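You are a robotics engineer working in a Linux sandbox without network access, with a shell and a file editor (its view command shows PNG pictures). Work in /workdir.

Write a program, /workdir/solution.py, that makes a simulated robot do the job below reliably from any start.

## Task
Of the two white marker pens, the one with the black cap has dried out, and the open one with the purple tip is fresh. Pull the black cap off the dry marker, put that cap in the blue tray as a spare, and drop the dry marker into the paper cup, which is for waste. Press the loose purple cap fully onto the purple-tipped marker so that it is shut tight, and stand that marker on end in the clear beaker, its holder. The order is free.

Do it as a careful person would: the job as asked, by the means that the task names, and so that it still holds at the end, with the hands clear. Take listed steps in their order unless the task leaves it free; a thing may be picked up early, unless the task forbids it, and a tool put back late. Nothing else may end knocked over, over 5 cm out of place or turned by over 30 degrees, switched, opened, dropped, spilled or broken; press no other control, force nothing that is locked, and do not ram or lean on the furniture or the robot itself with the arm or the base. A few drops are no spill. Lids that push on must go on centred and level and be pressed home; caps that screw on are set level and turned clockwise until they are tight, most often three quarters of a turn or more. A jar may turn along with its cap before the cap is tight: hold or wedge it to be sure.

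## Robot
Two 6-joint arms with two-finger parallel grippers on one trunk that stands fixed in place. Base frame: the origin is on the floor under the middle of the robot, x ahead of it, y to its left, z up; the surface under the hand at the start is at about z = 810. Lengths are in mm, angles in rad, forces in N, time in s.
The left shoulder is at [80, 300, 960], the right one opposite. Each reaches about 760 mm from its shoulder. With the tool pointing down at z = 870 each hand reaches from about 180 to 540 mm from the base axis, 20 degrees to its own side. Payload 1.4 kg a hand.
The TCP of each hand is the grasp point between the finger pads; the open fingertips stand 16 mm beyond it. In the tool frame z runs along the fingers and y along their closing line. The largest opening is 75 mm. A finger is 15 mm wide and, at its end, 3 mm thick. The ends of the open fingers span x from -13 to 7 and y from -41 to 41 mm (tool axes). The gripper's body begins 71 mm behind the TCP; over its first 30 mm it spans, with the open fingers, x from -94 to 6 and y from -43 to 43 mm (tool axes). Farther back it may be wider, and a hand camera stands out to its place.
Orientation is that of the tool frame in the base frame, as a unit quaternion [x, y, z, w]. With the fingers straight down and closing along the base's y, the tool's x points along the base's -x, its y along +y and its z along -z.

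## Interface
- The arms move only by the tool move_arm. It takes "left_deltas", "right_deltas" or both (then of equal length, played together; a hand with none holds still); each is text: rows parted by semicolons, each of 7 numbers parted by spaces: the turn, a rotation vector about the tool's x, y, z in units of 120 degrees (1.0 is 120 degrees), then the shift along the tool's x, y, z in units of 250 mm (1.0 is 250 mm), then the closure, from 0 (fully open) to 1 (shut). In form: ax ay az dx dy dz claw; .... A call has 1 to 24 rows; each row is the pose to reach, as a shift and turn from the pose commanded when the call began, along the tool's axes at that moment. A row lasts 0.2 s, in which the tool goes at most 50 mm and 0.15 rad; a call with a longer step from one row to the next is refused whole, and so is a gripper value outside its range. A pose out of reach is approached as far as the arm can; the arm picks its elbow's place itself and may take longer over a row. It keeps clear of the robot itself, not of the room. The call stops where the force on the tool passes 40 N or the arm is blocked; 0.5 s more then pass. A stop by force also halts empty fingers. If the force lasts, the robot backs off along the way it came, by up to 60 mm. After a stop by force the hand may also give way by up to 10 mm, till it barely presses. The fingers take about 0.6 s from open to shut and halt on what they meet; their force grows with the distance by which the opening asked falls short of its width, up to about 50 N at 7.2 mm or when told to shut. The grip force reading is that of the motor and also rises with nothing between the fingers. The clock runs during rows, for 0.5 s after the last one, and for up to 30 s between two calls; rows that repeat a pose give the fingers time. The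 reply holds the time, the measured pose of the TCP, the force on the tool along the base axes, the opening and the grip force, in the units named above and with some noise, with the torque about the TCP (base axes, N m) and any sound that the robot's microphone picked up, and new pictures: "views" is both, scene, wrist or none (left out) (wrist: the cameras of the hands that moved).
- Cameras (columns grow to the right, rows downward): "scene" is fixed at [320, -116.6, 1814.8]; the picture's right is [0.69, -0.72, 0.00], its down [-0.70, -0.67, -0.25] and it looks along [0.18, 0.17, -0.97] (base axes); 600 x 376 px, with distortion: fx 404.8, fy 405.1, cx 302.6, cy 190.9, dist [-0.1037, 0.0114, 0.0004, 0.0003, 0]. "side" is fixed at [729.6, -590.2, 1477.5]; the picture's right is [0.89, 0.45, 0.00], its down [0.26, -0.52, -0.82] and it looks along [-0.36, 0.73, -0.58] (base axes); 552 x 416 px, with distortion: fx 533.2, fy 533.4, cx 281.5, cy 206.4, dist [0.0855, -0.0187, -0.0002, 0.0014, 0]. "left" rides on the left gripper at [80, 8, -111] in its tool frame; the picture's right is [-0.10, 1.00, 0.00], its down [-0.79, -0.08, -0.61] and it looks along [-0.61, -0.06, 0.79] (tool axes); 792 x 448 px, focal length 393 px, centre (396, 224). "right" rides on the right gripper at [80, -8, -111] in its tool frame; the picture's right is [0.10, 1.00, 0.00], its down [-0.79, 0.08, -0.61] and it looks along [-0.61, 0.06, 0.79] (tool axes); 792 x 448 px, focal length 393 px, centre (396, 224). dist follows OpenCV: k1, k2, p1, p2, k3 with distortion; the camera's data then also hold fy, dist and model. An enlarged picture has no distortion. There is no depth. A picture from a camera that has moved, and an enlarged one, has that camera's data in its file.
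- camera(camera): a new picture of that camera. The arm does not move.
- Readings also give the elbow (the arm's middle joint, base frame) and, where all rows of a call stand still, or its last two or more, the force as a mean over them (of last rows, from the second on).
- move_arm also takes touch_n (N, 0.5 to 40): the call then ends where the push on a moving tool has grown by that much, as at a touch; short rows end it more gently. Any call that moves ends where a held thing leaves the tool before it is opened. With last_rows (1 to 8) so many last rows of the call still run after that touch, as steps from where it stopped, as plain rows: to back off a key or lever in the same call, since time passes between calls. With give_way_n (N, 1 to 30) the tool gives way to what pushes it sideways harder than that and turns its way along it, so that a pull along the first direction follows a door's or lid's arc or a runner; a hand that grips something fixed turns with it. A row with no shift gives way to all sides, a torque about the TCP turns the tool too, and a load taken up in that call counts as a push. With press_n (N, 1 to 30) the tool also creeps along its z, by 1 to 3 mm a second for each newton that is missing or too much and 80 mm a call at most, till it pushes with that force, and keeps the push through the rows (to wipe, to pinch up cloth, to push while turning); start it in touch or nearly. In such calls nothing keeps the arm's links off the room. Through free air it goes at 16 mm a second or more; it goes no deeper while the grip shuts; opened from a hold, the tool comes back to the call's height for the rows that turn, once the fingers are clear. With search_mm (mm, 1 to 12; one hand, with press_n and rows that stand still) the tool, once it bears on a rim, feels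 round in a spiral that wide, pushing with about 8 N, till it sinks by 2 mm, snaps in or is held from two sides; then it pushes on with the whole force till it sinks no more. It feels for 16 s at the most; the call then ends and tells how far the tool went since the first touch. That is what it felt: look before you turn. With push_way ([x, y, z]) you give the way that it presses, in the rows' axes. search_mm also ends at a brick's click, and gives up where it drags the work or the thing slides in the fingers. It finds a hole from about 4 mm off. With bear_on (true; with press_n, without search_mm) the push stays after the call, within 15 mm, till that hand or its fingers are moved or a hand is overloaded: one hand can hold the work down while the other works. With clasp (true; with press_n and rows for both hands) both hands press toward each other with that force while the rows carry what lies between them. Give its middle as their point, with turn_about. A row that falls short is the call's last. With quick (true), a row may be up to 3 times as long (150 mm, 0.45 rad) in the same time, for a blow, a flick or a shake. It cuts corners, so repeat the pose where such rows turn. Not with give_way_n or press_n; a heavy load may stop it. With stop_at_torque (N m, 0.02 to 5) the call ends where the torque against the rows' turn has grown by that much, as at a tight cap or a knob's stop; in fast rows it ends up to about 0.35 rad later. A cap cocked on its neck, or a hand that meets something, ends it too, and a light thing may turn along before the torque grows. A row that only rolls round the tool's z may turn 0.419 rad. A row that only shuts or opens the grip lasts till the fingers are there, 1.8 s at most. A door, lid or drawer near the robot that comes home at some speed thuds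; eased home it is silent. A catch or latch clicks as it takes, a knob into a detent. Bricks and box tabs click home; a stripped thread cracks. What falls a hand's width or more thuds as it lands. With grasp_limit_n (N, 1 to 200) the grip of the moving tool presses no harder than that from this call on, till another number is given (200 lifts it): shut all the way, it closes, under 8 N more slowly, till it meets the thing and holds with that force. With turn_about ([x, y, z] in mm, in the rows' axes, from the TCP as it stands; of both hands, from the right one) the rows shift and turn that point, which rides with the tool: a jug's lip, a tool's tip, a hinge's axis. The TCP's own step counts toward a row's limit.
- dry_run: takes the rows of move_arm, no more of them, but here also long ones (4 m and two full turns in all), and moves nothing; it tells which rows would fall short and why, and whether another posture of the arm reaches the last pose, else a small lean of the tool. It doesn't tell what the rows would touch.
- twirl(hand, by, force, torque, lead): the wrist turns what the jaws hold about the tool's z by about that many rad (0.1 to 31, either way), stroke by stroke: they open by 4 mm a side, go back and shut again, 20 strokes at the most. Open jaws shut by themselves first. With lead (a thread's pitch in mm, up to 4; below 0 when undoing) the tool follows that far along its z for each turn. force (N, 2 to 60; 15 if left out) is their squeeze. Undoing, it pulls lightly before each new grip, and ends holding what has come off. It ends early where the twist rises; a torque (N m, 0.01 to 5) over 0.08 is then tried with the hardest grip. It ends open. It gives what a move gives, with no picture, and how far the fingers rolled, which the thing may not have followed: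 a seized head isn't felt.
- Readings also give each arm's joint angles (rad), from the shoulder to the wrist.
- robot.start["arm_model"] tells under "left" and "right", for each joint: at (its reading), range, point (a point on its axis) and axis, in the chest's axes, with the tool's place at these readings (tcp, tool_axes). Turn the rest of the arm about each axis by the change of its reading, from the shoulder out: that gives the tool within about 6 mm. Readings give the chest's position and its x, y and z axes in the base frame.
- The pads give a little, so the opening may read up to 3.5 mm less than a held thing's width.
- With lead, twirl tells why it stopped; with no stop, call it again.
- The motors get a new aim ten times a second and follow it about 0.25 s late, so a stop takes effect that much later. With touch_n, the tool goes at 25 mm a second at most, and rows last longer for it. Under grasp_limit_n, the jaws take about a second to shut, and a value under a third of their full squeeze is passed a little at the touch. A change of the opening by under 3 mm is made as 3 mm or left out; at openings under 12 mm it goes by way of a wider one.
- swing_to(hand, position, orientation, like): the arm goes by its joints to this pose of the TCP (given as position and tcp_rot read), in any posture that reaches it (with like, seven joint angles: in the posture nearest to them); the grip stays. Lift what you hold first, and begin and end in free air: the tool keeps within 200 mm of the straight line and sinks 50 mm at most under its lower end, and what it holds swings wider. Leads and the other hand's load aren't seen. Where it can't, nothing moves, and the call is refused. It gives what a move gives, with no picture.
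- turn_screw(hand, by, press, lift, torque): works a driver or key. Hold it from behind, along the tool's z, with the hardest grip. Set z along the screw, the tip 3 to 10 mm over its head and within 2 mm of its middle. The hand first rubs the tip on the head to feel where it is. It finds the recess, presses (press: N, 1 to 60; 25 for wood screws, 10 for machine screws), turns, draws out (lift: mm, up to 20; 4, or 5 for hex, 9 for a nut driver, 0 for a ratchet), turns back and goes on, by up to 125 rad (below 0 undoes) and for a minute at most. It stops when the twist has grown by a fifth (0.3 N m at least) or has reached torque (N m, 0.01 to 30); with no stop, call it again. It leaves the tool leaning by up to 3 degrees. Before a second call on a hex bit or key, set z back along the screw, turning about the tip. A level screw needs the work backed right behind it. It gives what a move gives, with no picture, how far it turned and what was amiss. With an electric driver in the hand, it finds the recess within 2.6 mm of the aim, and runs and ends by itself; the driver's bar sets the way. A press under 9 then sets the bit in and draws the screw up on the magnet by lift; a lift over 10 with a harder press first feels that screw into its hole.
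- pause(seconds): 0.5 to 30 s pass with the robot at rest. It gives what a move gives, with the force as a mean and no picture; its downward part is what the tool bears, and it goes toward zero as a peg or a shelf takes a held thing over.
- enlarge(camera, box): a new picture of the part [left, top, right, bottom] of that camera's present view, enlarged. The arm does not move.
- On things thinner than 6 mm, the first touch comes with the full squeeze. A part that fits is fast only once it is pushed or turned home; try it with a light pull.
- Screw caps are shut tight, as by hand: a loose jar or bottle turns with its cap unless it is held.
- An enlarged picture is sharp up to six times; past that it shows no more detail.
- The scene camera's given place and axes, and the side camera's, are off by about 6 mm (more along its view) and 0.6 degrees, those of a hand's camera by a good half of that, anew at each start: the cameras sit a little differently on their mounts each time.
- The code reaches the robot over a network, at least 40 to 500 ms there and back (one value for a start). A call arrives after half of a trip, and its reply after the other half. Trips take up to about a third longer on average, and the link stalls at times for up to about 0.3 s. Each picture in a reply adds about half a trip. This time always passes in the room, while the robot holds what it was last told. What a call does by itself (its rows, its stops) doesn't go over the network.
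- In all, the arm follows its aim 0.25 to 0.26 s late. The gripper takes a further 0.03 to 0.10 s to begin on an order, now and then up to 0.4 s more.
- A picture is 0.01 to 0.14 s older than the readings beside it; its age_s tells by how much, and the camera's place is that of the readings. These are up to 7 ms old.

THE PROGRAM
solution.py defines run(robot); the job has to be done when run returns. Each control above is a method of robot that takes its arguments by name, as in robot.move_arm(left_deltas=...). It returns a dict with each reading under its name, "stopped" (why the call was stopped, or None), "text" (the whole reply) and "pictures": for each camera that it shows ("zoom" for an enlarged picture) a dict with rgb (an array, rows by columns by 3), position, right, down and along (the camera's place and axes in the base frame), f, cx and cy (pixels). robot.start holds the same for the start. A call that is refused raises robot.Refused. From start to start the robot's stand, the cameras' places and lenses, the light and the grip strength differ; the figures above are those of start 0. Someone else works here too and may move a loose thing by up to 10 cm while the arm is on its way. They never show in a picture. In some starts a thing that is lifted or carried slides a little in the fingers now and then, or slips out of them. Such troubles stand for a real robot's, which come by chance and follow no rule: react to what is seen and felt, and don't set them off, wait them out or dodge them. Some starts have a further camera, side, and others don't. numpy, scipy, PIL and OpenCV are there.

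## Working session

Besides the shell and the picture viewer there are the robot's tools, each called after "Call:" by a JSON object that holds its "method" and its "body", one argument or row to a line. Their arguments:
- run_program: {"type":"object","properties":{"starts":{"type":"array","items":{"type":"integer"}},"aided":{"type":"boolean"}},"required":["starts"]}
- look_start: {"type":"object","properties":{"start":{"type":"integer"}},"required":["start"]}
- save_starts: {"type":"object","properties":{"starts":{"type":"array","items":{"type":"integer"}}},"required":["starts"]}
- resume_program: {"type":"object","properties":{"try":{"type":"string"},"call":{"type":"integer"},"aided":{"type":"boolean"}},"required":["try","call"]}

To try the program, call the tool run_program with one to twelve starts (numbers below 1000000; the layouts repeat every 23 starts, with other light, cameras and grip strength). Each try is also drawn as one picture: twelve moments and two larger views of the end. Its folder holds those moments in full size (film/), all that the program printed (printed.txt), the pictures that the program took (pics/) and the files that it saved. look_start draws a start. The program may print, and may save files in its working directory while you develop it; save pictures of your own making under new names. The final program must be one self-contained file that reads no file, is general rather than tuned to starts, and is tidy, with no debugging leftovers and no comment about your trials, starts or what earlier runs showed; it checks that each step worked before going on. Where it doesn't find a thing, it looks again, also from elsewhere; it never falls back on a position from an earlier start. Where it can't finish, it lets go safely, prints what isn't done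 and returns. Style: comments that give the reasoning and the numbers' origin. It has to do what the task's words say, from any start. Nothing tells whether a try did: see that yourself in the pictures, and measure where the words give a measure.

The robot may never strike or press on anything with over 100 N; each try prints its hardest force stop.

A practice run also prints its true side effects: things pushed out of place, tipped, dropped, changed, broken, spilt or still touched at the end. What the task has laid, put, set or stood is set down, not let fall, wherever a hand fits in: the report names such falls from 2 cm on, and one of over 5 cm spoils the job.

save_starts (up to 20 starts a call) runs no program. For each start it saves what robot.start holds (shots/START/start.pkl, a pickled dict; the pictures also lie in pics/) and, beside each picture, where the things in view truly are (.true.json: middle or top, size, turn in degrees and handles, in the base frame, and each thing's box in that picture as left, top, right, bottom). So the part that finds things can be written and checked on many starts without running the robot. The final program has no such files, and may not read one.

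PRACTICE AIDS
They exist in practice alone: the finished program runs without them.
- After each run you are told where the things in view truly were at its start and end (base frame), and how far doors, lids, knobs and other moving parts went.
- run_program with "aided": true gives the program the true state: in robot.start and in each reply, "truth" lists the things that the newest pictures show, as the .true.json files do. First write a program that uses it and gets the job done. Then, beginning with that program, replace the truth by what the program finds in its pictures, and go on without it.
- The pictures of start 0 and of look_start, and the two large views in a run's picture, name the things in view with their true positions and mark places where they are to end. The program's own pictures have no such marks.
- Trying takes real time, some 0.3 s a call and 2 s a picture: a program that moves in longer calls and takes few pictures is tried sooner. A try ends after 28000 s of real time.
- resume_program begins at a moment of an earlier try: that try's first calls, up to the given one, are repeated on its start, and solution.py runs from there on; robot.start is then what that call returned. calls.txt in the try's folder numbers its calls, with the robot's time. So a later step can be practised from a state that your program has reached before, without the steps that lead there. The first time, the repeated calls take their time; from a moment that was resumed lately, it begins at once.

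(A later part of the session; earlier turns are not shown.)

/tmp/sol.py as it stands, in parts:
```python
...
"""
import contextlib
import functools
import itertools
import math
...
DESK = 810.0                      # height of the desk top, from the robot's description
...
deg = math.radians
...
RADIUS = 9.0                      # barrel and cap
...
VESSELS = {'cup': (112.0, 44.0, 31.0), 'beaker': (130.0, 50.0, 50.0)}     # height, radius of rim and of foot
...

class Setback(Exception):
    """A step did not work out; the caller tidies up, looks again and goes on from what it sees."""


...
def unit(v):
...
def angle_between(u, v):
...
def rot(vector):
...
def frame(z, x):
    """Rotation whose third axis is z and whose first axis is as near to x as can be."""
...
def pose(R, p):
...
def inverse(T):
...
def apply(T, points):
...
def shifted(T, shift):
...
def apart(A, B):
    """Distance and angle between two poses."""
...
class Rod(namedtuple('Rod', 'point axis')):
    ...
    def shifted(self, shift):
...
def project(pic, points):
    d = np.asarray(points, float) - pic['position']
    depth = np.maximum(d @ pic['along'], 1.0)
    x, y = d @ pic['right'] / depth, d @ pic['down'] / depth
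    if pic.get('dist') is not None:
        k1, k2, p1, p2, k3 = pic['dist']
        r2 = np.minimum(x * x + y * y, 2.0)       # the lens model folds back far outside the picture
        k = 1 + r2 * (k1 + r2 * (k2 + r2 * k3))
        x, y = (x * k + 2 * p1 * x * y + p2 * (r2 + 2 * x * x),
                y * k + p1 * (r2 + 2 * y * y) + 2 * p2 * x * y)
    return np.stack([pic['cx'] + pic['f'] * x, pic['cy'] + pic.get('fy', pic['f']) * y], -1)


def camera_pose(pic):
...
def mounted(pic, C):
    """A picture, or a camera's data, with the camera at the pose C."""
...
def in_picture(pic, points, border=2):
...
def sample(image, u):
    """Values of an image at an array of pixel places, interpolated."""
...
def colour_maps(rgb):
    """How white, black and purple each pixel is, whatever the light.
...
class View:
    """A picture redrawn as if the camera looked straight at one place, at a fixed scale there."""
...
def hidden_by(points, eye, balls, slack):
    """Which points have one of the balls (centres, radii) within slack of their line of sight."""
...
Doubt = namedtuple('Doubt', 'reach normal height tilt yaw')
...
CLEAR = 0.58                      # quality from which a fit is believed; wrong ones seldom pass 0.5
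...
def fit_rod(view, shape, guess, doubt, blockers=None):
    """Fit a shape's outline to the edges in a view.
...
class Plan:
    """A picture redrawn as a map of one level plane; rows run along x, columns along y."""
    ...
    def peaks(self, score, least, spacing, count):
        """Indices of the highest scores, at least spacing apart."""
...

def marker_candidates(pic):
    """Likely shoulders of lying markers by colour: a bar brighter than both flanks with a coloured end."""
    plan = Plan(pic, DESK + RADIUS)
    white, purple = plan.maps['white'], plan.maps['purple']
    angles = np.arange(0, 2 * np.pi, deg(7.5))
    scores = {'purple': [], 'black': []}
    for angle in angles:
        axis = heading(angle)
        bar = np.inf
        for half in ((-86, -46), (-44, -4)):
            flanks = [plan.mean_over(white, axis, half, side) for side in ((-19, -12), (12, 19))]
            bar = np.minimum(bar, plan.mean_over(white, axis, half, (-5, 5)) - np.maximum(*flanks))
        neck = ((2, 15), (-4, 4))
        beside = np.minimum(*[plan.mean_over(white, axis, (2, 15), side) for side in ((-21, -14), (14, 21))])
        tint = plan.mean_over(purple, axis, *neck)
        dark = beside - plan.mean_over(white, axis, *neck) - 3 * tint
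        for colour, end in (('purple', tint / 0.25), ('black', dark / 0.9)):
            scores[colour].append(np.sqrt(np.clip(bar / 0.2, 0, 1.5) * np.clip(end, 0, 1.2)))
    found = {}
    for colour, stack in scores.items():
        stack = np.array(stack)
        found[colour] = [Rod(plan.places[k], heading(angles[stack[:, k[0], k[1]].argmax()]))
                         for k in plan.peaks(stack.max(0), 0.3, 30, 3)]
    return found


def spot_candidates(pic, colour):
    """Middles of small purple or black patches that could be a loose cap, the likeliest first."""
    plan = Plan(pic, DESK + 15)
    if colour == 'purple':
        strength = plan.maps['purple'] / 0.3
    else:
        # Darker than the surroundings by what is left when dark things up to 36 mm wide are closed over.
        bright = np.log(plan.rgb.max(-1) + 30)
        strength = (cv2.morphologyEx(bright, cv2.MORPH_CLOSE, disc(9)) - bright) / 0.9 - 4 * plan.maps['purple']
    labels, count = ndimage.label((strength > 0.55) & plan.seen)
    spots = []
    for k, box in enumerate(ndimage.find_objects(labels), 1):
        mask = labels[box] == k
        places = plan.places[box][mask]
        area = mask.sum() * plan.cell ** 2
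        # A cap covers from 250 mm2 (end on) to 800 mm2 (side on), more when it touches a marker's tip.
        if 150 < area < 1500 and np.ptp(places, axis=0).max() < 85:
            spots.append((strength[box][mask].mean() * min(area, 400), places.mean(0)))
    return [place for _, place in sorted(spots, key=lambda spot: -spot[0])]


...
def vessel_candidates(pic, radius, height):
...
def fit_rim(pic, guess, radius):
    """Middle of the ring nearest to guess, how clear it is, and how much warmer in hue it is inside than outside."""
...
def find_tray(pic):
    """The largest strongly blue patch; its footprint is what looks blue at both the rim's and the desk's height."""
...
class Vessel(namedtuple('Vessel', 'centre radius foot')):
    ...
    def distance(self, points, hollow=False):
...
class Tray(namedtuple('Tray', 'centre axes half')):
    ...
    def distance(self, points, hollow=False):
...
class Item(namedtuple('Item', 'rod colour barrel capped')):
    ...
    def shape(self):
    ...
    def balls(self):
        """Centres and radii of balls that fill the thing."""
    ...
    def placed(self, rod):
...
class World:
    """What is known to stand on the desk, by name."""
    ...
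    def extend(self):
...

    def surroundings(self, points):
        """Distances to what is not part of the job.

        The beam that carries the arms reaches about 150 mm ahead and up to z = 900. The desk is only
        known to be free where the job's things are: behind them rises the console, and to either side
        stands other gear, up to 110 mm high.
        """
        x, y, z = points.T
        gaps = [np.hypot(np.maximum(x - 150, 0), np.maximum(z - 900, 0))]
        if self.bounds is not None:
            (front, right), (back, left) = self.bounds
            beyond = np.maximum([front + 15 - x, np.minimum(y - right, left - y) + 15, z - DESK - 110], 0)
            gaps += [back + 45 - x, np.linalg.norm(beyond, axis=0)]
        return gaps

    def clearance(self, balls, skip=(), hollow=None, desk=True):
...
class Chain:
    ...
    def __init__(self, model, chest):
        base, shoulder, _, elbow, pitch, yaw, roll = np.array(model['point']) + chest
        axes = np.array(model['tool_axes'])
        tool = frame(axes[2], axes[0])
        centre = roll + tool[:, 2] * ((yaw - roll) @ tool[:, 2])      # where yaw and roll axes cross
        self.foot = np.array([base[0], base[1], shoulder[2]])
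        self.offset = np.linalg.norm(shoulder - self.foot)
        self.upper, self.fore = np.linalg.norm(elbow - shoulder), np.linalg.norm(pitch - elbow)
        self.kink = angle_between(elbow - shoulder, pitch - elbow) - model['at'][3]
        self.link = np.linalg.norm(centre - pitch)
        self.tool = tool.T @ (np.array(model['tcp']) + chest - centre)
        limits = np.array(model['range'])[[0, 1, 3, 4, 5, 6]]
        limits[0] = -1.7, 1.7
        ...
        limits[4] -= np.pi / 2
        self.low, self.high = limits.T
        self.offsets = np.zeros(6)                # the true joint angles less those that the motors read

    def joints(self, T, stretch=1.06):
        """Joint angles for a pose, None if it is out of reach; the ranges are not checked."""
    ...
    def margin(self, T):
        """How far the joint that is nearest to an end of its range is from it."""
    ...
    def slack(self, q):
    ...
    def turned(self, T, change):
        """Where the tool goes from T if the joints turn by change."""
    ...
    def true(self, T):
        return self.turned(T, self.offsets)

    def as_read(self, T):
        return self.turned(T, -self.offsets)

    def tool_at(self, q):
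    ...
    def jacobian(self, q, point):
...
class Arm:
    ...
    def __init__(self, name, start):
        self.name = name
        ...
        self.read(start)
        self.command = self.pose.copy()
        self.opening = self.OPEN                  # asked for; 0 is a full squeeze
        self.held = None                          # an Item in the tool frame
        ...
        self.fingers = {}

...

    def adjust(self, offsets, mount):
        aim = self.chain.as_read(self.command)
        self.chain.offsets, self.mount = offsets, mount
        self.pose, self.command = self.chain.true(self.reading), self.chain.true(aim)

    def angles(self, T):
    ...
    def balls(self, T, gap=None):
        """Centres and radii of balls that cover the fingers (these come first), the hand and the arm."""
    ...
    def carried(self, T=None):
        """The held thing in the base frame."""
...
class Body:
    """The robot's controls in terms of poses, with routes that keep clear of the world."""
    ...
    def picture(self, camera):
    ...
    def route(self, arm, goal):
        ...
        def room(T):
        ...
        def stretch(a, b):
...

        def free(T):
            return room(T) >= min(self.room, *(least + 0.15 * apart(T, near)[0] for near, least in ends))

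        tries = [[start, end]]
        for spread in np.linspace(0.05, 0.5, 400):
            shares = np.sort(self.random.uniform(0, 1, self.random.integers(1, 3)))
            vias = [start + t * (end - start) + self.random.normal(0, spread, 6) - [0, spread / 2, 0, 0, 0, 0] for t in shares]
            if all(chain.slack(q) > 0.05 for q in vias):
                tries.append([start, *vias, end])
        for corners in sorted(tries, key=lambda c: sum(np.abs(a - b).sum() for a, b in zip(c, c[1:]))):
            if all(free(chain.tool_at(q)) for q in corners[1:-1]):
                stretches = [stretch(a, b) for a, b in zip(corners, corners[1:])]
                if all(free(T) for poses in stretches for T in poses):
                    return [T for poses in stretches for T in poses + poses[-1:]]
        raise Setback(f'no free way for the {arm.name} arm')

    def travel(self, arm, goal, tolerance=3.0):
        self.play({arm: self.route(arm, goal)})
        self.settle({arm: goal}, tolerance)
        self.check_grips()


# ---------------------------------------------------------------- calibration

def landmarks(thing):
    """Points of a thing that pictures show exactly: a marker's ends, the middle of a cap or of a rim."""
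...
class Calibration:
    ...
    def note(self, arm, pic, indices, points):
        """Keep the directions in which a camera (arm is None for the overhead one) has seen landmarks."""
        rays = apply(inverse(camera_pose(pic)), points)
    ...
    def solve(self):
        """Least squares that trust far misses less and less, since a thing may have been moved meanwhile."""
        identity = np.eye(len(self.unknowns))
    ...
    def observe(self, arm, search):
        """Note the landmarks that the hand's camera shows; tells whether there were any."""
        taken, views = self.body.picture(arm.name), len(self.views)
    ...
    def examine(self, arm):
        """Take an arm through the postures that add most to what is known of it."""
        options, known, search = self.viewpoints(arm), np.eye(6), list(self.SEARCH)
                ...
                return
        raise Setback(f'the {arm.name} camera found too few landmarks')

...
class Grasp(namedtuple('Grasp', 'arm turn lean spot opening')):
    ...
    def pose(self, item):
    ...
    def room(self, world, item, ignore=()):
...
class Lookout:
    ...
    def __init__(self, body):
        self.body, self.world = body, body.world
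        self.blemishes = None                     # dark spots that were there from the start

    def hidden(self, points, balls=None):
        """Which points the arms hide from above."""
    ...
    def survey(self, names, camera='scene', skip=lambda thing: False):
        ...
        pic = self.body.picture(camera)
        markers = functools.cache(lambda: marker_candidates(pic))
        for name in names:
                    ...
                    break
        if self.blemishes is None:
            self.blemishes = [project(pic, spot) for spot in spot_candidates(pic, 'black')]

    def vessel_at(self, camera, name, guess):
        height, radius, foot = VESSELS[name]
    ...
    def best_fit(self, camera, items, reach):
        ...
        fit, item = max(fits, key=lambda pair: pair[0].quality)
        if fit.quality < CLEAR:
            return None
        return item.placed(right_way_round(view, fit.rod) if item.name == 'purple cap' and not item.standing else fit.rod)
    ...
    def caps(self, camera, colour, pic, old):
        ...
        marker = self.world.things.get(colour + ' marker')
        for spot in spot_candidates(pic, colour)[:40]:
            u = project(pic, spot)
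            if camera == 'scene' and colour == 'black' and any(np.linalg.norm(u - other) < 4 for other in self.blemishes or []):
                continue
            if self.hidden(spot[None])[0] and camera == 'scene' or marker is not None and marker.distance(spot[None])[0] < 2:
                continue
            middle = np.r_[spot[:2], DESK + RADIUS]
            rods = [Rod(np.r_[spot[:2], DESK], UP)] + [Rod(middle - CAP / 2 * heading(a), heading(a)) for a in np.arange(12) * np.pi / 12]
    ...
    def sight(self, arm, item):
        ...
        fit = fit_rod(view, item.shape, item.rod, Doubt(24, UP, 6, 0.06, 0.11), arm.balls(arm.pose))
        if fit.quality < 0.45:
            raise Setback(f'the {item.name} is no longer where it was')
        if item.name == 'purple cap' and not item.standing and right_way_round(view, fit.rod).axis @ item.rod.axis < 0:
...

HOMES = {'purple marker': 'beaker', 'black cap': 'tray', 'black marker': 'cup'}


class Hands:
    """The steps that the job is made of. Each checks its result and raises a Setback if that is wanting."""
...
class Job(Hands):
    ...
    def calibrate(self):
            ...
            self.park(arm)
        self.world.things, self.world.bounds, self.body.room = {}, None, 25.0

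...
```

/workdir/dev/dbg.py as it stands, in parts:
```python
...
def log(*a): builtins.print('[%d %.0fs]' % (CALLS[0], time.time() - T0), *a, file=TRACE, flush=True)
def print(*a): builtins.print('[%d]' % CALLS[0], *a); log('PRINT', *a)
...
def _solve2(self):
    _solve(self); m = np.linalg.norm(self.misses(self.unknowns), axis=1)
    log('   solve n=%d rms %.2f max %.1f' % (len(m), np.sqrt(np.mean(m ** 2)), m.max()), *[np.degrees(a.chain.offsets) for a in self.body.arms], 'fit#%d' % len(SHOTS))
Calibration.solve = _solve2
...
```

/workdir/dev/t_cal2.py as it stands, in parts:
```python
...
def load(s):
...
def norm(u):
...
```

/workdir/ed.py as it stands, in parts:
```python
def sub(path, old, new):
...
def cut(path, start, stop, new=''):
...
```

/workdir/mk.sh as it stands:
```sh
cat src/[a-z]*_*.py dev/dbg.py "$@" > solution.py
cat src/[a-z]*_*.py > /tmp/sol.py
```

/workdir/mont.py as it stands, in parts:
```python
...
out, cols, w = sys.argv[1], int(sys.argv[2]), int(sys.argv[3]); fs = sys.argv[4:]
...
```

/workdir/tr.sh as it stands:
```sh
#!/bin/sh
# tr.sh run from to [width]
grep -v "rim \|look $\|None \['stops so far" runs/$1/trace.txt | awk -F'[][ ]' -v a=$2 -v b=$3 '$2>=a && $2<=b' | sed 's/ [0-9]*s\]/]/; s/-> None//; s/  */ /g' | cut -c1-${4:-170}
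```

```bash
cd /workdir && cat > src/fz_calibrate.py <<'E'
# ---------------------------------------------------------------- calibration

def landmark(thing):
    """The point of a thing that pictures show most exactly: a marker's shoulder, the middle of a cap or a rim."""
    return thing.rod.point if isinstance(thing, Item) and thing.barrel else thing.centre


class Calibration:
    """Finds what the readings leave out: an offset in each joint, how the arms stand and how the cameras sit.

    Uncorrected, these put the two hands up to 40 mm out of agreement. The things on the desk serve as
    landmarks: only under the right corrections do views from above and from several postures of both
    arms agree on where they are.
    """

    # Usual errors, after the robot's description: of a fixed camera's place and axes (a hand camera's
    # are smaller), of the joints (degrees at the wrist), and of the fingertips at the start (some mm).
    SEAT = np.repeat([6.0, deg(0.6)], 3)
    JOINTS = np.radians([0.7, 0.7, 0.7, 2.5, 2.0, 2.5])
    TIPS = np.full(3, 3.0)
    NOISE = 1.5                                   # by which a ray misses anyway, from the play in the wrist
    SEARCH = (60, 40, 25, 20, 20)                 # how far off the things may appear, in one view after the other

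    def __init__(self, body):
        self.body = body
        self.things = [thing for thing in body.world.things.values() if not isinstance(thing, Tray)]
        self.places = np.reshape([landmark(thing) for thing in self.things], (-1, 3))
        self.overhead = camera_pose(body.overhead)
        self.given = {arm: (copy.copy(arm.chain), arm.mount) for arm in body.arms}
        # The unknowns, each as a multiple of its usual size; the landmarks' heights are known.
        self.sizes = np.r_[self.SEAT, np.tile(np.r_[self.SEAT / 3, self.JOINTS, self.TIPS], 2), np.full(2 * len(self.things), 30.0)]
        self.unknowns = np.zeros(len(self.sizes))
        self.views = []
        self.note(None, body.overhead, dict(enumerate(self.places)))

    def note(self, arm, pic, seen):
        """Keep the directions in which a camera (arm is None for the overhead one) has seen landmarks."""
        rays = apply(inverse(camera_pose(pic)), np.reshape(list(seen.values()), (-1, 3)))
        self.views.append((arm, arm and arm.reading, list(seen), rays / np.linalg.norm(rays, axis=1)[:, None]))

    def unpack(self, unknowns):
        """The overhead camera's pose; by arm its offsets, its shift and its camera's mount; the landmarks' places."""
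        def seated(C, error):
            return C @ pose(rot(error[3:6]), error[:3])

        overhead, *errors, shifts = np.split(unknowns * self.sizes, [6, 21, 36])
        arms = {}
        for (arm, (chain, mount)), error in zip(self.given.items(), errors):
            offsets, tips = error[6:12], error[12:]
            arms[arm] = offsets, tips - (chain.turned(arm.first, offsets) - arm.first)[:3, 3], seated(mount, error)
        return seated(self.overhead, overhead), arms, self.places + shifts.reshape(-1, 2) @ np.eye(2, 3)

    def misses(self, unknowns):
        """By how much each ray passes its landmark, as a multiple of the noise."""
        overhead, arms, places = self.unpack(unknowns)
        misses = []
        for arm, reading, indices, rays in self.views:
            C = overhead
            if arm:
                offsets, shift, mount = arms[arm]
                C = shifted(self.given[arm][0].turned(reading, offsets), shift) @ mount
            misses.append(np.cross(apply(inverse(C), places[indices]), rays))
        return np.vstack(misses) / self.NOISE

    def solve(self):
        """Least squares that trust far misses less and less, since a thing may have been moved meanwhile."""
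        identity = np.eye(len(self.unknowns))
        for scale in (20, 8, 4, 2, 2):
            misses = self.misses(self.unknowns)
            weights = 1 / np.sqrt(1 + np.sum(misses ** 2, 1, keepdims=True) / scale ** 2)
            slopes = np.array([((self.misses(self.unknowns + 1e-4 * e) - misses) * weights).ravel() / 1e-4 for e in identity])
            self.unknowns -= np.linalg.solve(slopes @ slopes.T + identity, slopes @ (misses * weights).ravel() + self.unknowns)
        overhead, arms, _ = self.unpack(self.unknowns)
        self.body.overhead = mounted(self.body.overhead, overhead)
        for arm, corrections in arms.items():
            arm.adjust(*corrections)

    def visible(self, arm, T):
        eye = arm.eye(T)
        return in_picture(eye, self.places, 50) & ~hidden_by(self.places, eye['position'], arm.balls(T), 20)

    def viewpoints(self, arm):
        """Hand poses from which most landmarks show, each with the information that it gives on the offsets."""
        random, middle, found = self.body.random, self.places.mean(0), []
        for _ in range(20000):
            eye = middle + random.uniform([-250, -250, 160], [0, 250, 320])
            target = middle + random.uniform([-100, -150, -50], [100, 150, -50])
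            T = pose(frame(target - eye, random.normal(size=3)), eye) @ inverse(arm.mount)
            if arm.chain.margin(T) > 0.15 and self.body.world.clearance(arm.balls(T)) > self.body.room + 5:
                points = self.places[self.visible(arm, T)]
                if len(points) > len(self.places) / 2:
                    moves = [np.cross(unit(p - eye), arm.chain.jacobian(arm.angles(T), p)[:3].T).T for p in points]
                    slopes = np.c_[np.vstack(moves) * self.JOINTS, np.vstack([np.cross(unit(p - eye), np.diag(self.TIPS)).T for p in points])]
                    found.append((T, slopes.T @ slopes))
            if len(found) == 150:
                break
        return found

    def locate(self, arm, pic, thing, search):
        """A thing as the hand's camera shows it, or None."""
        if not in_picture(pic, landmark(thing), 10):
            return None
        if isinstance(thing, Vessel):
            centre, clarity, _ = fit_rim(pic, thing.centre, thing.radius)
            return thing._replace(centre=centre) if clarity > 0.3 else None
        view = View(pic, thing.centre, np.ptp(thing.span) + 2 * search + 20, 3.0)
        fit = fit_rod(view, thing.shape, thing.rod, Doubt(search, None, 15, 0.03, 0.11), arm.balls(arm.pose))
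        return thing.placed(fit.rod) if fit.quality > CLEAR else None

    def observe(self, arm, search):
        """Note the landmarks that the hand's camera shows; tells whether there were any."""
        taken, count = self.body.picture(arm.name), 0
        # Markers and caps can be found from afar; after them the rims are near their expected places.
        for kind in (Item, Vessel):
            pic, seen = mounted(taken, camera_pose(arm.eye())), {}
            for k, shift in enumerate(self.unpack(self.unknowns)[2] - self.places):
                if isinstance(self.things[k], kind):
                    thing = self.locate(arm, pic, self.things[k].shifted(shift), search)
                    if thing and not hidden_by(landmark(thing)[None], pic['position'], arm.balls(arm.pose), 4)[0]:
                        seen[k] = landmark(thing)
            if not seen:
                break
            self.note(arm, pic, seen)
            self.solve()
            count += len(seen)
        return count > 1

    def examine(self, arm):
        """Take an arm through the postures that add most to what is known of it."""
        options, known, search = self.viewpoints(arm), np.eye(9), list(self.SEARCH)
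        for _ in range(min(2 * len(search), len(options))):
            T, information = options.pop(int(np.argmax([np.linalg.slogdet(known + added)[1] for _, added in options])))
            with contextlib.suppress(Setback):
                self.body.travel(arm, T, tolerance=30)
                if self.observe(arm, search[0]):
                    known += information
                    del search[0]
            if not search:
                return
        raise Setback(f'the {arm.name} camera found too few landmarks')


E
python - <<'E'
import os
os.chdir('/workdir')
from ed import *
sub('a', "import contextlib\n", "import contextlib\nimport copy\n")
sub('e', '''        self.offsets = np.zeros(6)                # the true joint angles less those that the motors read
''', '''        self.offsets = np.zeros(6)                # the true joint angles less those that the motors read
        self.shift = np.zeros(3)                  # the foot's true place less the given one
''')
sub('e', "return self.turned(T, self.offsets)", "return self.turned(shifted(T, self.shift), self.offsets)")
sub('e', "return self.turned(T, -self.offsets)", "return shifted(self.turned(T, -self.offsets), -self.shift)")
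sub('e', '''    def adjust(self, offsets, mount):
        aim = self.chain.as_read(self.command)
        self.chain.offsets, self.mount = offsets, mount
        self.pose, self.command = self.chain.true(self.reading), self.chain.true(aim)
''', '''    def adjust(self, offsets, shift, mount):
        chain, aim = self.chain, self.chain.as_read(self.command)
        chain.foot, chain.shift, chain.offsets, self.mount = chain.foot + shift - chain.shift, shift, offsets, mount
        self.pose, self.command = chain.true(self.reading), chain.true(aim)
''')
sub('e', "        self.command = self.pose.copy()\n", "        self.first = self.command = self.pose\n")
sub('dev/dbg.py', "*[np.degrees(a.chain.offsets) for a in self.body.arms]", "*[np.r_[np.degrees(a.chain.offsets), a.chain.shift].round(1) for a in self.body.arms]")
E
cat > dev/t_survey.py <<'E'
import sys, pickle, json, time
sys.path.insert(0, '/tmp')
from sol import *
for s in range(40):
    st = pickle.load(open(f'shots/{s}/start.pkl', 'rb')); p = st['pictures']['scene']
    th = json.load(open(f'shots/{s}/pics/000_scene.true.json'))['things']
    T = lambda n: [np.array(t['centre']) for t in th if t['name'] == n]
    mk = sorted(T('marker'), key=lambda c: c[1]); t0 = time.time()
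    c = marker_candidates(p); out = []
    def rank(pts, true):
        d = [np.linalg.norm((q - true)[:2]) for q in pts]
        k = int(np.argmin(d)) if d else -1
        return '%d/%d %4.0f' % (k, len(d), d[k] if d else 999)
    out.append(rank([r.point for r in c['purple']], mk[0] + [0, -31.5, 0])); out.append(rank([r.point for r in c['black']], mk[1] + [0, -31.5, 0]))
    caps = sorted(T('marker cap'), key=lambda c: c[1])
    out.append(rank(spot_candidates(p, 'purple'), caps[0])); out.append(rank(spot_candidates(p, 'black'), caps[1]))
    for n, k in (('paper cup', 'cup'), ('beaker', 'beaker')): out.append(rank(vessel_candidates(p, VESSELS[k][1], VESSELS[k][0]), T(n)[0]))
    t = find_tray(p)
    print(s, ' | '.join(out), (t.centre - T('parts tray')[0])[:2].round(), (2 * t.half).round(), '%.1fs' % (time.time() - t0))
E
sh mk.sh; python dev/t_survey.py; python mont.py v/m.png 3 600 runs/019_start8/pics/00[78]_scene.png runs/019_start4/pics/00[6789]_scene.png runs/019_start9/pics/00[6789]_scene.png
```

```text
0 0/1   11 | 0/3    7 | 0/2    3 | 0/14    9 | 0/5    8 | 0/5   11 [22. -8.] [261. 126.] 4.0s
1 0/2   14 | 0/3   16 | 0/1   16 | 1/19   14 | 0/5   13 | 0/5   11 [-10. -52.] [174. 183.] 3.9s
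2 0/1    0 | 0/3    2 | 0/2    7 | 1/21    1 | 0/5    2 | 0/5    4 [4. 1.] [177. 261.] 3.9s
3 0/1   14 | 0/3   13 | 0/2   15 | 1/7   10 | 0/5   14 | 1/5   17 [10. -2.] [261. 186.] 3.8s
4 0/1   18 | 0/3   16 | 0/1   18 | 1/14   13 | 0/5   11 | 0/5   15 [  2. -12.] [261. 183.] 4.0s
5 0/3    4 | 0/3    2 | 0/2    5 | 2/13    3 | 0/5    4 | 1/5    3 [9. 6.] [174. 258.] 3.9sTraceback (most recent call last):
  File "/workdir/dev/t_survey.py", line 19, in <module>
    print(s, ' | '.join(out), (t.centre - T('parts tray')[0])[:2].round(), (2 * t.half).round(), '%.1fs' % (time.time() - t0))
                               ^^^^^^^^
AttributeError: 'NoneType' object has no attribute 'centre'
```

View /workdir/v/m.png

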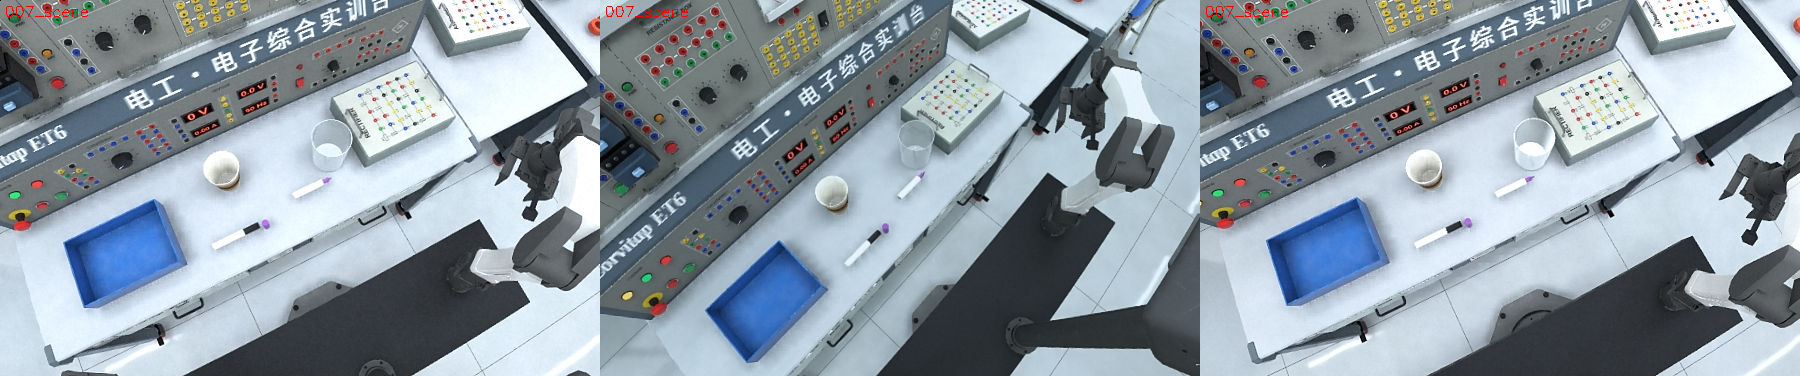

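```bash
cd /workdir && python - <<'E'
from ed import *
# --- survey zone
sub('c', 'def marker_candidates(pic):', 'def marker_candidates(pic, world):')
sub('c', '''    plan = Plan(pic, DESK + RADIUS)
''', '''    plan = Plan(pic, DESK + RADIUS)
    plan.seen &= world.covers(plan.places)
''')
sub('c', "np.sqrt(np.clip(bar / 0.2, 0, 1.5) * np.clip(end, 0, 1.2))", "np.sqrt(np.clip(bar / 0.2 + 0.15, 0, 1.5) * np.clip(end, 0, 1.2))")
sub('c', "plan.peaks(stack.max(0), 0.3, 30, 3)", "plan.peaks(stack.max(0), 0.3, 25, 6)")
sub('c', 'def spot_candidates(pic, colour):', 'def spot_candidates(pic, colour, world):')
sub('c', "ndimage.label((strength > 0.55) & plan.seen)", "ndimage.label((strength > 0.55) & plan.seen & world.covers(plan.places))")
sub('d', '''    def surroundings(self, points):''', '''    def covers(self, points):
        """Which points lie about where the job's things are, and so on the desk rather than on other gear."""
        if self.bounds is None:
            return np.ones(points.shape[:-1], bool)
        return ((points[..., :2] > self.bounds[0] - [160, 80]) & (points[..., :2] < self.bounds[1] + [60, 80])).all(-1)

    def surroundings(self, points):''')
sub('i', "marker_candidates(pic))", "marker_candidates(pic, self.world))")
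sub('i', "spot_candidates(pic, colour)[:40]", "spot_candidates(pic, colour, self.world)[:20]")
sub('i', '''        self.blemishes = None                     # dark spots that were there from the start
''', '''        self.first = None                         # the first overhead picture that showed the dry marker, and that marker
''')
sub('i', '''                    break
        if self.blemishes is None:
            self.blemishes = [project(pic, spot) for spot in spot_candidates(pic, 'black')]
''', '''                    break
            if all(home in self.world.things for home in HOMES.values()):
                self.world.extend()
        if self.first is None and camera == 'scene' and 'black marker' in self.world.things:
            self.first = pic, self.world.things['black marker']

    def always_dark(self, pic, spot):
        """Whether a spot in an overhead picture was dark from the start, as knobs, sockets and handles are."""
        if self.first is None or self.first[1].distance(spot[None])[0] < 20:
            return False
        then, now = (sample(colour_maps(p['rgb'])['white'], project(pic, spot[None]))[0] for p in (self.first[0], pic))
        return then - now < 0.3
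''')
sub('i', '''            u = project(pic, spot)
            if camera == 'scene' and colour == 'black' and any(np.linalg.norm(u - other) < 4 for other in self.blemishes or []):
                continue
            if self.hidden(spot[None])[0] and camera == 'scene' or marker is not None and marker.distance(spot[None])[0] < 2:
                continue
''', '''            if camera == 'scene' and (self.hidden(spot[None])[0] or colour == 'black' and self.always_dark(pic, spot)):
                continue
            if marker is not None and marker.distance(spot[None])[0] < 2:
                continue
''')
sub('j', '''HOMES = {'purple marker': 'beaker', 'black cap': 'tray', 'black marker': 'cup'}


''', '')
sub('a', '''

class Setback''', '''HOMES = {'purple marker': 'beaker', 'black cap': 'tray', 'black marker': 'cup'}


class Setback''')
sub('j', "self.world.things, self.world.bounds, self.body.room = {}, None, 25.0", "self.world.things, self.world.bounds, self.middle, self.body.room = {}, None, None, 20.0")
sub('j', "if fit.quality < 0.45:\n                    raise Setback(f'the barrel", "if fit.quality < CLEAR:\n                    raise Setback(f'the barrel")
E
sed -n 20,34p src/a_head.py
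cat > dev/t_survey.py <<'E'
import sys, pickle, json, time, glob
sys.path.insert(0, '/tmp')
from sol import *
for s in range(40):
    st = pickle.load(open(f'shots/{s}/start.pkl', 'rb')); p = st['pictures']['scene']
    th = json.load(open(f'shots/{s}/pics/000_scene.true.json'))['things']
    T = lambda n: [np.array(t['centre']) for t in th if t['name'] == n]
    mk = sorted(T('marker'), key=lambda c: c[1]); t0 = time.time()
    w = World(); cup = T('paper cup')[0]; w.bounds = np.array([[cup[0] - 160, cup[1] - 330], [cup[0] + 44, cup[1] + 450]])
    c = marker_candidates(p, w); out = []
    def rank(pts, true):
        d = [np.linalg.norm((q - true)[:2]) for q in pts]
        k = int(np.argmin(d)) if d else -1
        return '%d/%d %4.0f' % (k, len(d), d[k] if d else 999), k
    for col, m in zip(('purple', 'black'), mk):
        t, k = rank([r.point for r in c[col]], m + [0, -31.5, 0]); out.append(t + ' %4.0f' % np.degrees(angle_between(c[col][k].axis, [0, -1, 0])))
    caps = sorted(T('marker cap'), key=lambda c: c[1])
    out.append(rank(spot_candidates(p, 'purple', w), caps[0])[0]); out.append(rank(spot_candidates(p, 'black', w), caps[1])[0])
    print(s, ' | '.join(out))
E
sh mk.sh; python dev/t_survey.py
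```

```text
deg = math.radians

# Sizes of the things, measured in enlarged pictures.
RADIUS = 9.0                      # barrel and cap
BARREL = 90.5                     # white part, from the butt to the shoulder
NECK, NECK_RADIUS = 16.5, 6.5     # coloured part that the cap slides over
NIB = 27.5                        # shoulder to the point of the felt tip
CAP = 43.0
VESSELS = {'cup': (112.0, 44.0, 31.0), 'beaker': (130.0, 50.0, 50.0)}     # height, radius of rim and of foot
TRAY_HEIGHT = 70.0
FLOORS = {'cup': 8.0, 'beaker': 4.0, 'tray': 3.0}                         # inner floor over the desk
HOMES = {'purple marker': 'beaker', 'black cap': 'tray', 'black marker': 'cup'}


class Setback(Exception):
0 0/2   11    0 | 0/6    8    0 | 0/2    3 | 0/8    9
1 0/4   14    0 | 0/6   16    0 | 0/1   16 | 1/7   14
2 0/3    0    0 | 0/6    0    0 | 0/2    7 | 1/8    1
3 0/4   14    0 | 0/6   17    0 | 0/2   15 | 0/5   10
4 0/2   18    0 | 0/6   16    0 | 0/1   18 | 0/6   13
5 0/4    4    0 | 0/6    2    0 | 0/2    5 | 3/9    3
6 0/3    9    0 | 0/6   13    0 | 0/2   17 | 0/7   12
7 0/3    4    0 | 0/6    3    0 | 0/1    8 | 0/8    4
8 0/3    3    0 | 0/6    5    0 | 0/2    5 | 0/7    6
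9 0/3    2    0 | 0/6    2    0 | 0/2    2 | 0/9    4
10 0/3   12    0 | 0/6   13    0 | 0/1   12 | 0/10   11
11 0/3   16    0 | 0/6   14    0 | 0/2   15 | 0/6   12
12 0/2   20    0 | 0/6   16    0 | 0/1   16 | 0/9   14
13 0/3    3    0 | 0/6    5    0 | 0/1    8 | 1/11    3
14 0/3   12    0 | 0/6    8    0 | 0/2    5 | 0/11   10
15 0/2   11    0 | 0/6    8    0 | 0/1    7 | 0/5   10
16 0/3   16    0 | 0/6   12    0 | 0/2   10 | 0/10   11
17 0/3    9    0 | 0/6    6    0 | 0/2   10 | 1/11    6
18 0/2    5    0 | 0/6    9    0 | 0/2   10 | 1/7    6
19 0/3   10    0 | 0/6    6    0 | 0/2   11 | 2/10    7
20 0/2   14    0 | 0/6   15    0 | 0/1   15 | 1/6   14
21 0/2   10    0 | 0/6   10    0 | 0/2    9 | 0/7   10
22 0/4    5    0 | 0/6    8    0 | 0/2   11 | 1/6    9
23 0/3    6    0 | 0/6    5    0 | 0/1    8 | 0/8    5
24 0/2   11    0 | 0/6    6    0 | 0/2   10 | 0/8    9
25 0/3   17    0 | 0/6   19    0 | 0/2   17 | 1/8   18
26 0/3   10    0 | 0/6    8    0 | 0/2    3 | 0/13    9
27 0/3    9    0 | 0/6    8    0 | 0/2   11 | 1/5    9
28 0/2    8    0 | 0/6    7    0 | 0/1    3 | 1/8    6
29 0/2   11    0 | 0/6   14    0 | 0/2   18 | 2/7   12
30 0/4    8    0 | 0/6   10    0 | 0/2   11 | 1/4    8
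31 0/2    2    0 | 0/6    3    0 | 0/1    5 | 1/5    5
32 0/5   14    0 | 0/6   10    0 | 0/2    7 | 1/6   12
33 0/4   15    0 | 0/6   14    0 | 0/2   18 | 0/5   12
34 0/2   18    0 | 0/6   15    0 | 0/2   18 | 0/6   14
35 0/2   30    0 | 0/6   28    0 | 0/1   27 | 0/5   27
36 0/3   10    0 | 0/6   12    0 | 0/2   10 | 0/5   10
37 0/2    4    0 | 0/6    4    0 | 0/2    9 | 0/8    1
38 0/2   16    0 | 0/6   14    0 | 0/2   12 | 1/6   14
39 0/2   11    0 | 0/6   10    0 | 0/1   13 | 1/9    6
```

```bash
cd /workdir && ./tr.sh 019_start4 20 75 200 | grep -v "recalib\|TEXT" | head -50
```

```text
[20] sight right purple cap [412.1 29.5 810. ] [0. 0. 1.] -> purple cap [411.5 28.2 805.5] [0.01 0.04 1. ] fit#4
[24] grip right 0 17.0 [408. 22.2 843.6]
[29] /look purple marker:purple marker [ 453.4 -162.4 819. ] [ 0.01 -1. -0. ] cup:[572.2 71.3 922. ] beaker:[ 514.2 -211.7 940. ] tray:[502. 391. 880.] [132. 92.] black marker:black marker+ [421.8 89.
[29] plan_grasps purple marker [ 453.4 -162.4 819. ] [ 0.01 -1. -0. ] [1: left .. left] [3: -68 .. -42] -> [12: grasp(left turn 180 lean 38 s -68 o 42) .. grasp(left turn 180 lean 45 s -42 o 32)] 
[29] pick purple marker [ 453.4 -162.4 819. ] [ 0.01 -1. -0. ] grasp(left turn 180 lean 38 s -68 o 42)
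[29] stand_by right
[30] travel right T[ 392.7 -250. 890. ] z[ 0.76 0.11 -0.64] x[-0.64 -0.1 -0.77] off 0.7
[32] travel left T[452.7 -84.5 877.9] z[ 0.01 -0.62 -0.79] x[-0.01 0.79 -0.62] off 2.6
[36] sight left purple marker [ 453.4 -162.4 819. ] [ 0.01 -1. -0. ] -> purple marker [ 450.7 -191.3 818.9] [ 0.04 -1. -0.02] fit#6
[39] sight left purple marker [ 450.7 -191.3 819. ] [ 0.04 -1. 0. ] -> purple marker [ 449.2 -192.1 819.9] [ 0.05 -1. -0.01] fit#7
[48] lower left 15 [ 446.6 -116.2 831.6] lag [ 2.73 -0.96 14.05] F [1.9 0.9 4.6]
[49] grip left 0 16.3 [ 443.8 -116.5 831.1]
[53] /look black marker:black marker+ [418.5 74.1 819. ] [ 0. -1. 0.] cup:[568.9 56.4 922. ] beaker:[ 510.9 -226.6 940. ] tray:[498. 376. 880.] [ 91. 132.] fit#8
[53] bring_together left right
[53] plan_meeting left purple marker [-55.9 -0. 55. ] [-0.79 0. 0.62] right purple cap [10.8 -0. 34.6] [-0.5 0. -0.87] [417.73 10. 810. ] 1 -> left:T[412.6 114.4 948.4] z[ 0.63 -0.69 -0.37] x[ 0.59 0.
[53] stand_by right
[56] travel left T[417. 169.1 945.7] z[ 0.63 -0.69 -0.37] x[ 0.59 0.73 -0.35] off 0.9
[58] travel right T[403.4 1.5 950.4] z[ 0.56 0.82 -0.11] x[-0.82 0.57 0.09] off 2.0
[58] shut False
[60] measure gap 77.5 aside [ 4.38 -0.55 -4.06] angle 4.1 fit#9
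[64] measure gap 37.7 aside [ 2.18 -0.42 -5.21] angle 12.2 fit#11
[69] measure gap 35.3 aside [-1.17 0.15 1.3 ] angle 8.3 fit#13
[75] measure gap 23.5 aside [ 1.12 -0.17 -1.78] angle 7.9 fit#15
```

```bash
cd /workdir && grep -n "slipped" runs/019_start4/trace.txt | head -3; n=$(grep -n "slipped" runs/019_start4/trace.txt | head -1 | cut -d: -f1); sed -n "$((n-14)),$((n+2))p" runs/019_start4/trace.txt | grep -v "rim \|recalib" | cut -c1-330; for s in 5 6 7 9; do grep -h "travel\|plan_meeting" runs/019_start$s/trace.txt | sed 's/.*-> left:/MEET left:/' | cut -c1-200 | grep MEET; done
```

```text
124:[161 443s]   travel left T[412.9  41.5 957.1] z[ 0.21 -0.35 -0.91] x[-0.31 -0.91  0.28] !! the black marker slipped out of the fingers
125:[161 443s] /take_barrel !! the black marker slipped out of the fingers
126:[161 443s] PRINT Setback: the black marker slipped out of the fingers
[146 405s]   sight left black marker+ [418.9  67.6 819. ] [ 0.04 -1.    0.  ] -> black marker+ [417.5  67.2 808.9] [ 0.04 -1.    0.01] fit#19
[153 413s]   lower left 15 -> None [419.5  41.9 828.5] lag [ 2.57 -1.03 13.37] F [ 1.9 -2.2  4.5]
[154 417s]   grip left 0 -> None 16.8 [423.1  41.4 828.2]
[155 420s] look 
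[158 422s] /look -> None cup:[567.9  54.1 922. ] beaker:[ 510.9 -228.9  940. ] tray:[498. 373. 880.] [ 91. 132.] fit#20
[158 422s] take_barrel left -1
[158 423s]   plan_insertion right black marker [59.8  0.  38.3] [0.87 0.   0.5 ] cup -> [11: T[ 564.7   53.6 1045.4] z[ 0.85  0.14 -0.5 ] x[-0.49 -0.08 -0.87] .. T[564.7  53.6 935.4] z[ 0.85  0.14 -0.5 ] x[-0.49 -0.08 -0.87]] 
[158 423s]   plan_meeting right black marker [59.8  0.  38.3] [0.87 0.   0.5 ] left black cap [24.  0.  8.] [-1.  0.  0.] [417.73  10.   810.  ] -1 -> right:T[381.9 -46.4 976.5] z[ 0.96  0.15 -0.23] x[-0.19  0.96 -0.19] left:T[412.9  41.5 957.1] z[ 0.21 -0.35 -0.91] x[-0.31 -0.91  0.28] 
[160 442s]   TEXT stopped in row 7 (left hand): the held thing left the tool; the commanded pose is now the measured one ['heard: thud, thud, thud, thud', 'stopped in row 7 (left hand): the held thing left the tool; the commanded pose is now the measured one']
[161 443s]   travel left T[412.9  41.5 957.1] z[ 0.21 -0.35 -0.91] x[-0.31 -0.91  0.28] !! the black marker slipped out of the fingers
[161 443s] /take_barrel !! the black marker slipped out of the fingers
[161 443s] PRINT Setback: the black marker slipped out of the fingers
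MEET left:T[389.2  94.1 964.9] z[ 0.23 -0.76 -0.6 ] x[-0.05  0.61 -0.79] right:T[403.8 -17.3 983.9] z[ 0.32  0.94 -0.14] x[-0.92  0.27 -0.27] 
MEET left:T[471.3  27.  963.7] z[ 0.08 -0.83 -0.55] x[-0.04  0.55 -0.84] right:T[475.3 -85.  986.2] z[0.26 0.96 0.07] x[-0.62  0.22 -0.76] 
MEET left:T[412.9 114.4 948.4] z[ 0.63 -0.69 -0.37] x[ 0.59  0.73 -0.35] right:T[403.6   1.5 950.4] z[ 0.56  0.82 -0.11] x[-0.82  0.57  0.09] 
MEET left:T[465.8  38.6 980.1] z[ 0.13 -0.8  -0.59] x[-0.05  0.59 -0.81] right:T[ 472.1  -73.2 1001.4] z[ 0.38  0.91 -0.15] x[-0.9   0.33 -0.28] 
```

```bash
cd /workdir && python - <<'E'
from ed import *
cut('f', "        def free(T):\n", "    def travel(", '''        def free(T):
            return room(T) >= min(self.room, *(least + 0.15 * apart(T, near)[0] for near, least in ends))

        def risk(corners):
            """How far a held thing gets towards the desk's edge or above the things, where a fall would be worse."""
            if not arm.held or self.world.bounds is None:
                return 0.0
            x, _, z = np.transpose([arm.carried(chain.tool_at(q)).centre for a, b in zip(corners, corners[1:]) for q in np.linspace(a, b, 4)])
            return max(min(x[0], x[-1], self.world.bounds[0, 0] + 20) - x.min(), 0) + max(z.max() - max(z[0], z[-1]), 0) / 3

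        tries = [[start, end]]
        for spread in np.geomspace(0.04, 0.5, 400):
            shares = np.sort(self.random.uniform(0, 1, self.random.integers(1, 3)))
            vias = [start + t * (end - start) + self.random.normal(0, spread, 6) - [0, spread / 2, 0, 0, 0, 0] for t in shares]
            if all(chain.slack(q) > 0.05 for q in vias):
                tries.append([start, *vias, end])
        for corners in sorted(tries, key=lambda c: sum(np.abs(a - b).sum() for a, b in zip(c, c[1:])) + risk(c) / 25):
            if all(free(chain.tool_at(q)) for q in corners[1:-1]):
                stretches = [stretch(a, b) for a, b in zip(corners, corners[1:])]
                if all(free(T) for poses in stretches for T in poses):
                    return [T for poses in stretches for T in poses + poses[-1:]]
        raise Setback(f'no free way for the {arm.name} arm')

''')
E
cat >> dev/dbg.py <<'E'
_route = Body.route
def _route2(self, arm, goal):
    r = _route(self, arm, goal)
    if arm.held:
        c = np.array([arm.carried(T).centre for T in [arm.command] + r]); log('      route n %d from %s to %s xmin %.0f zmax %.0f' % (len(r), c[0].round(), c[-1].round(), c[:, 0].min(), c[:, 2].max()))
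    return r
Body.route = _route2
E
sh mk.sh; python -c "import solution"
```

```text
(no output)
```

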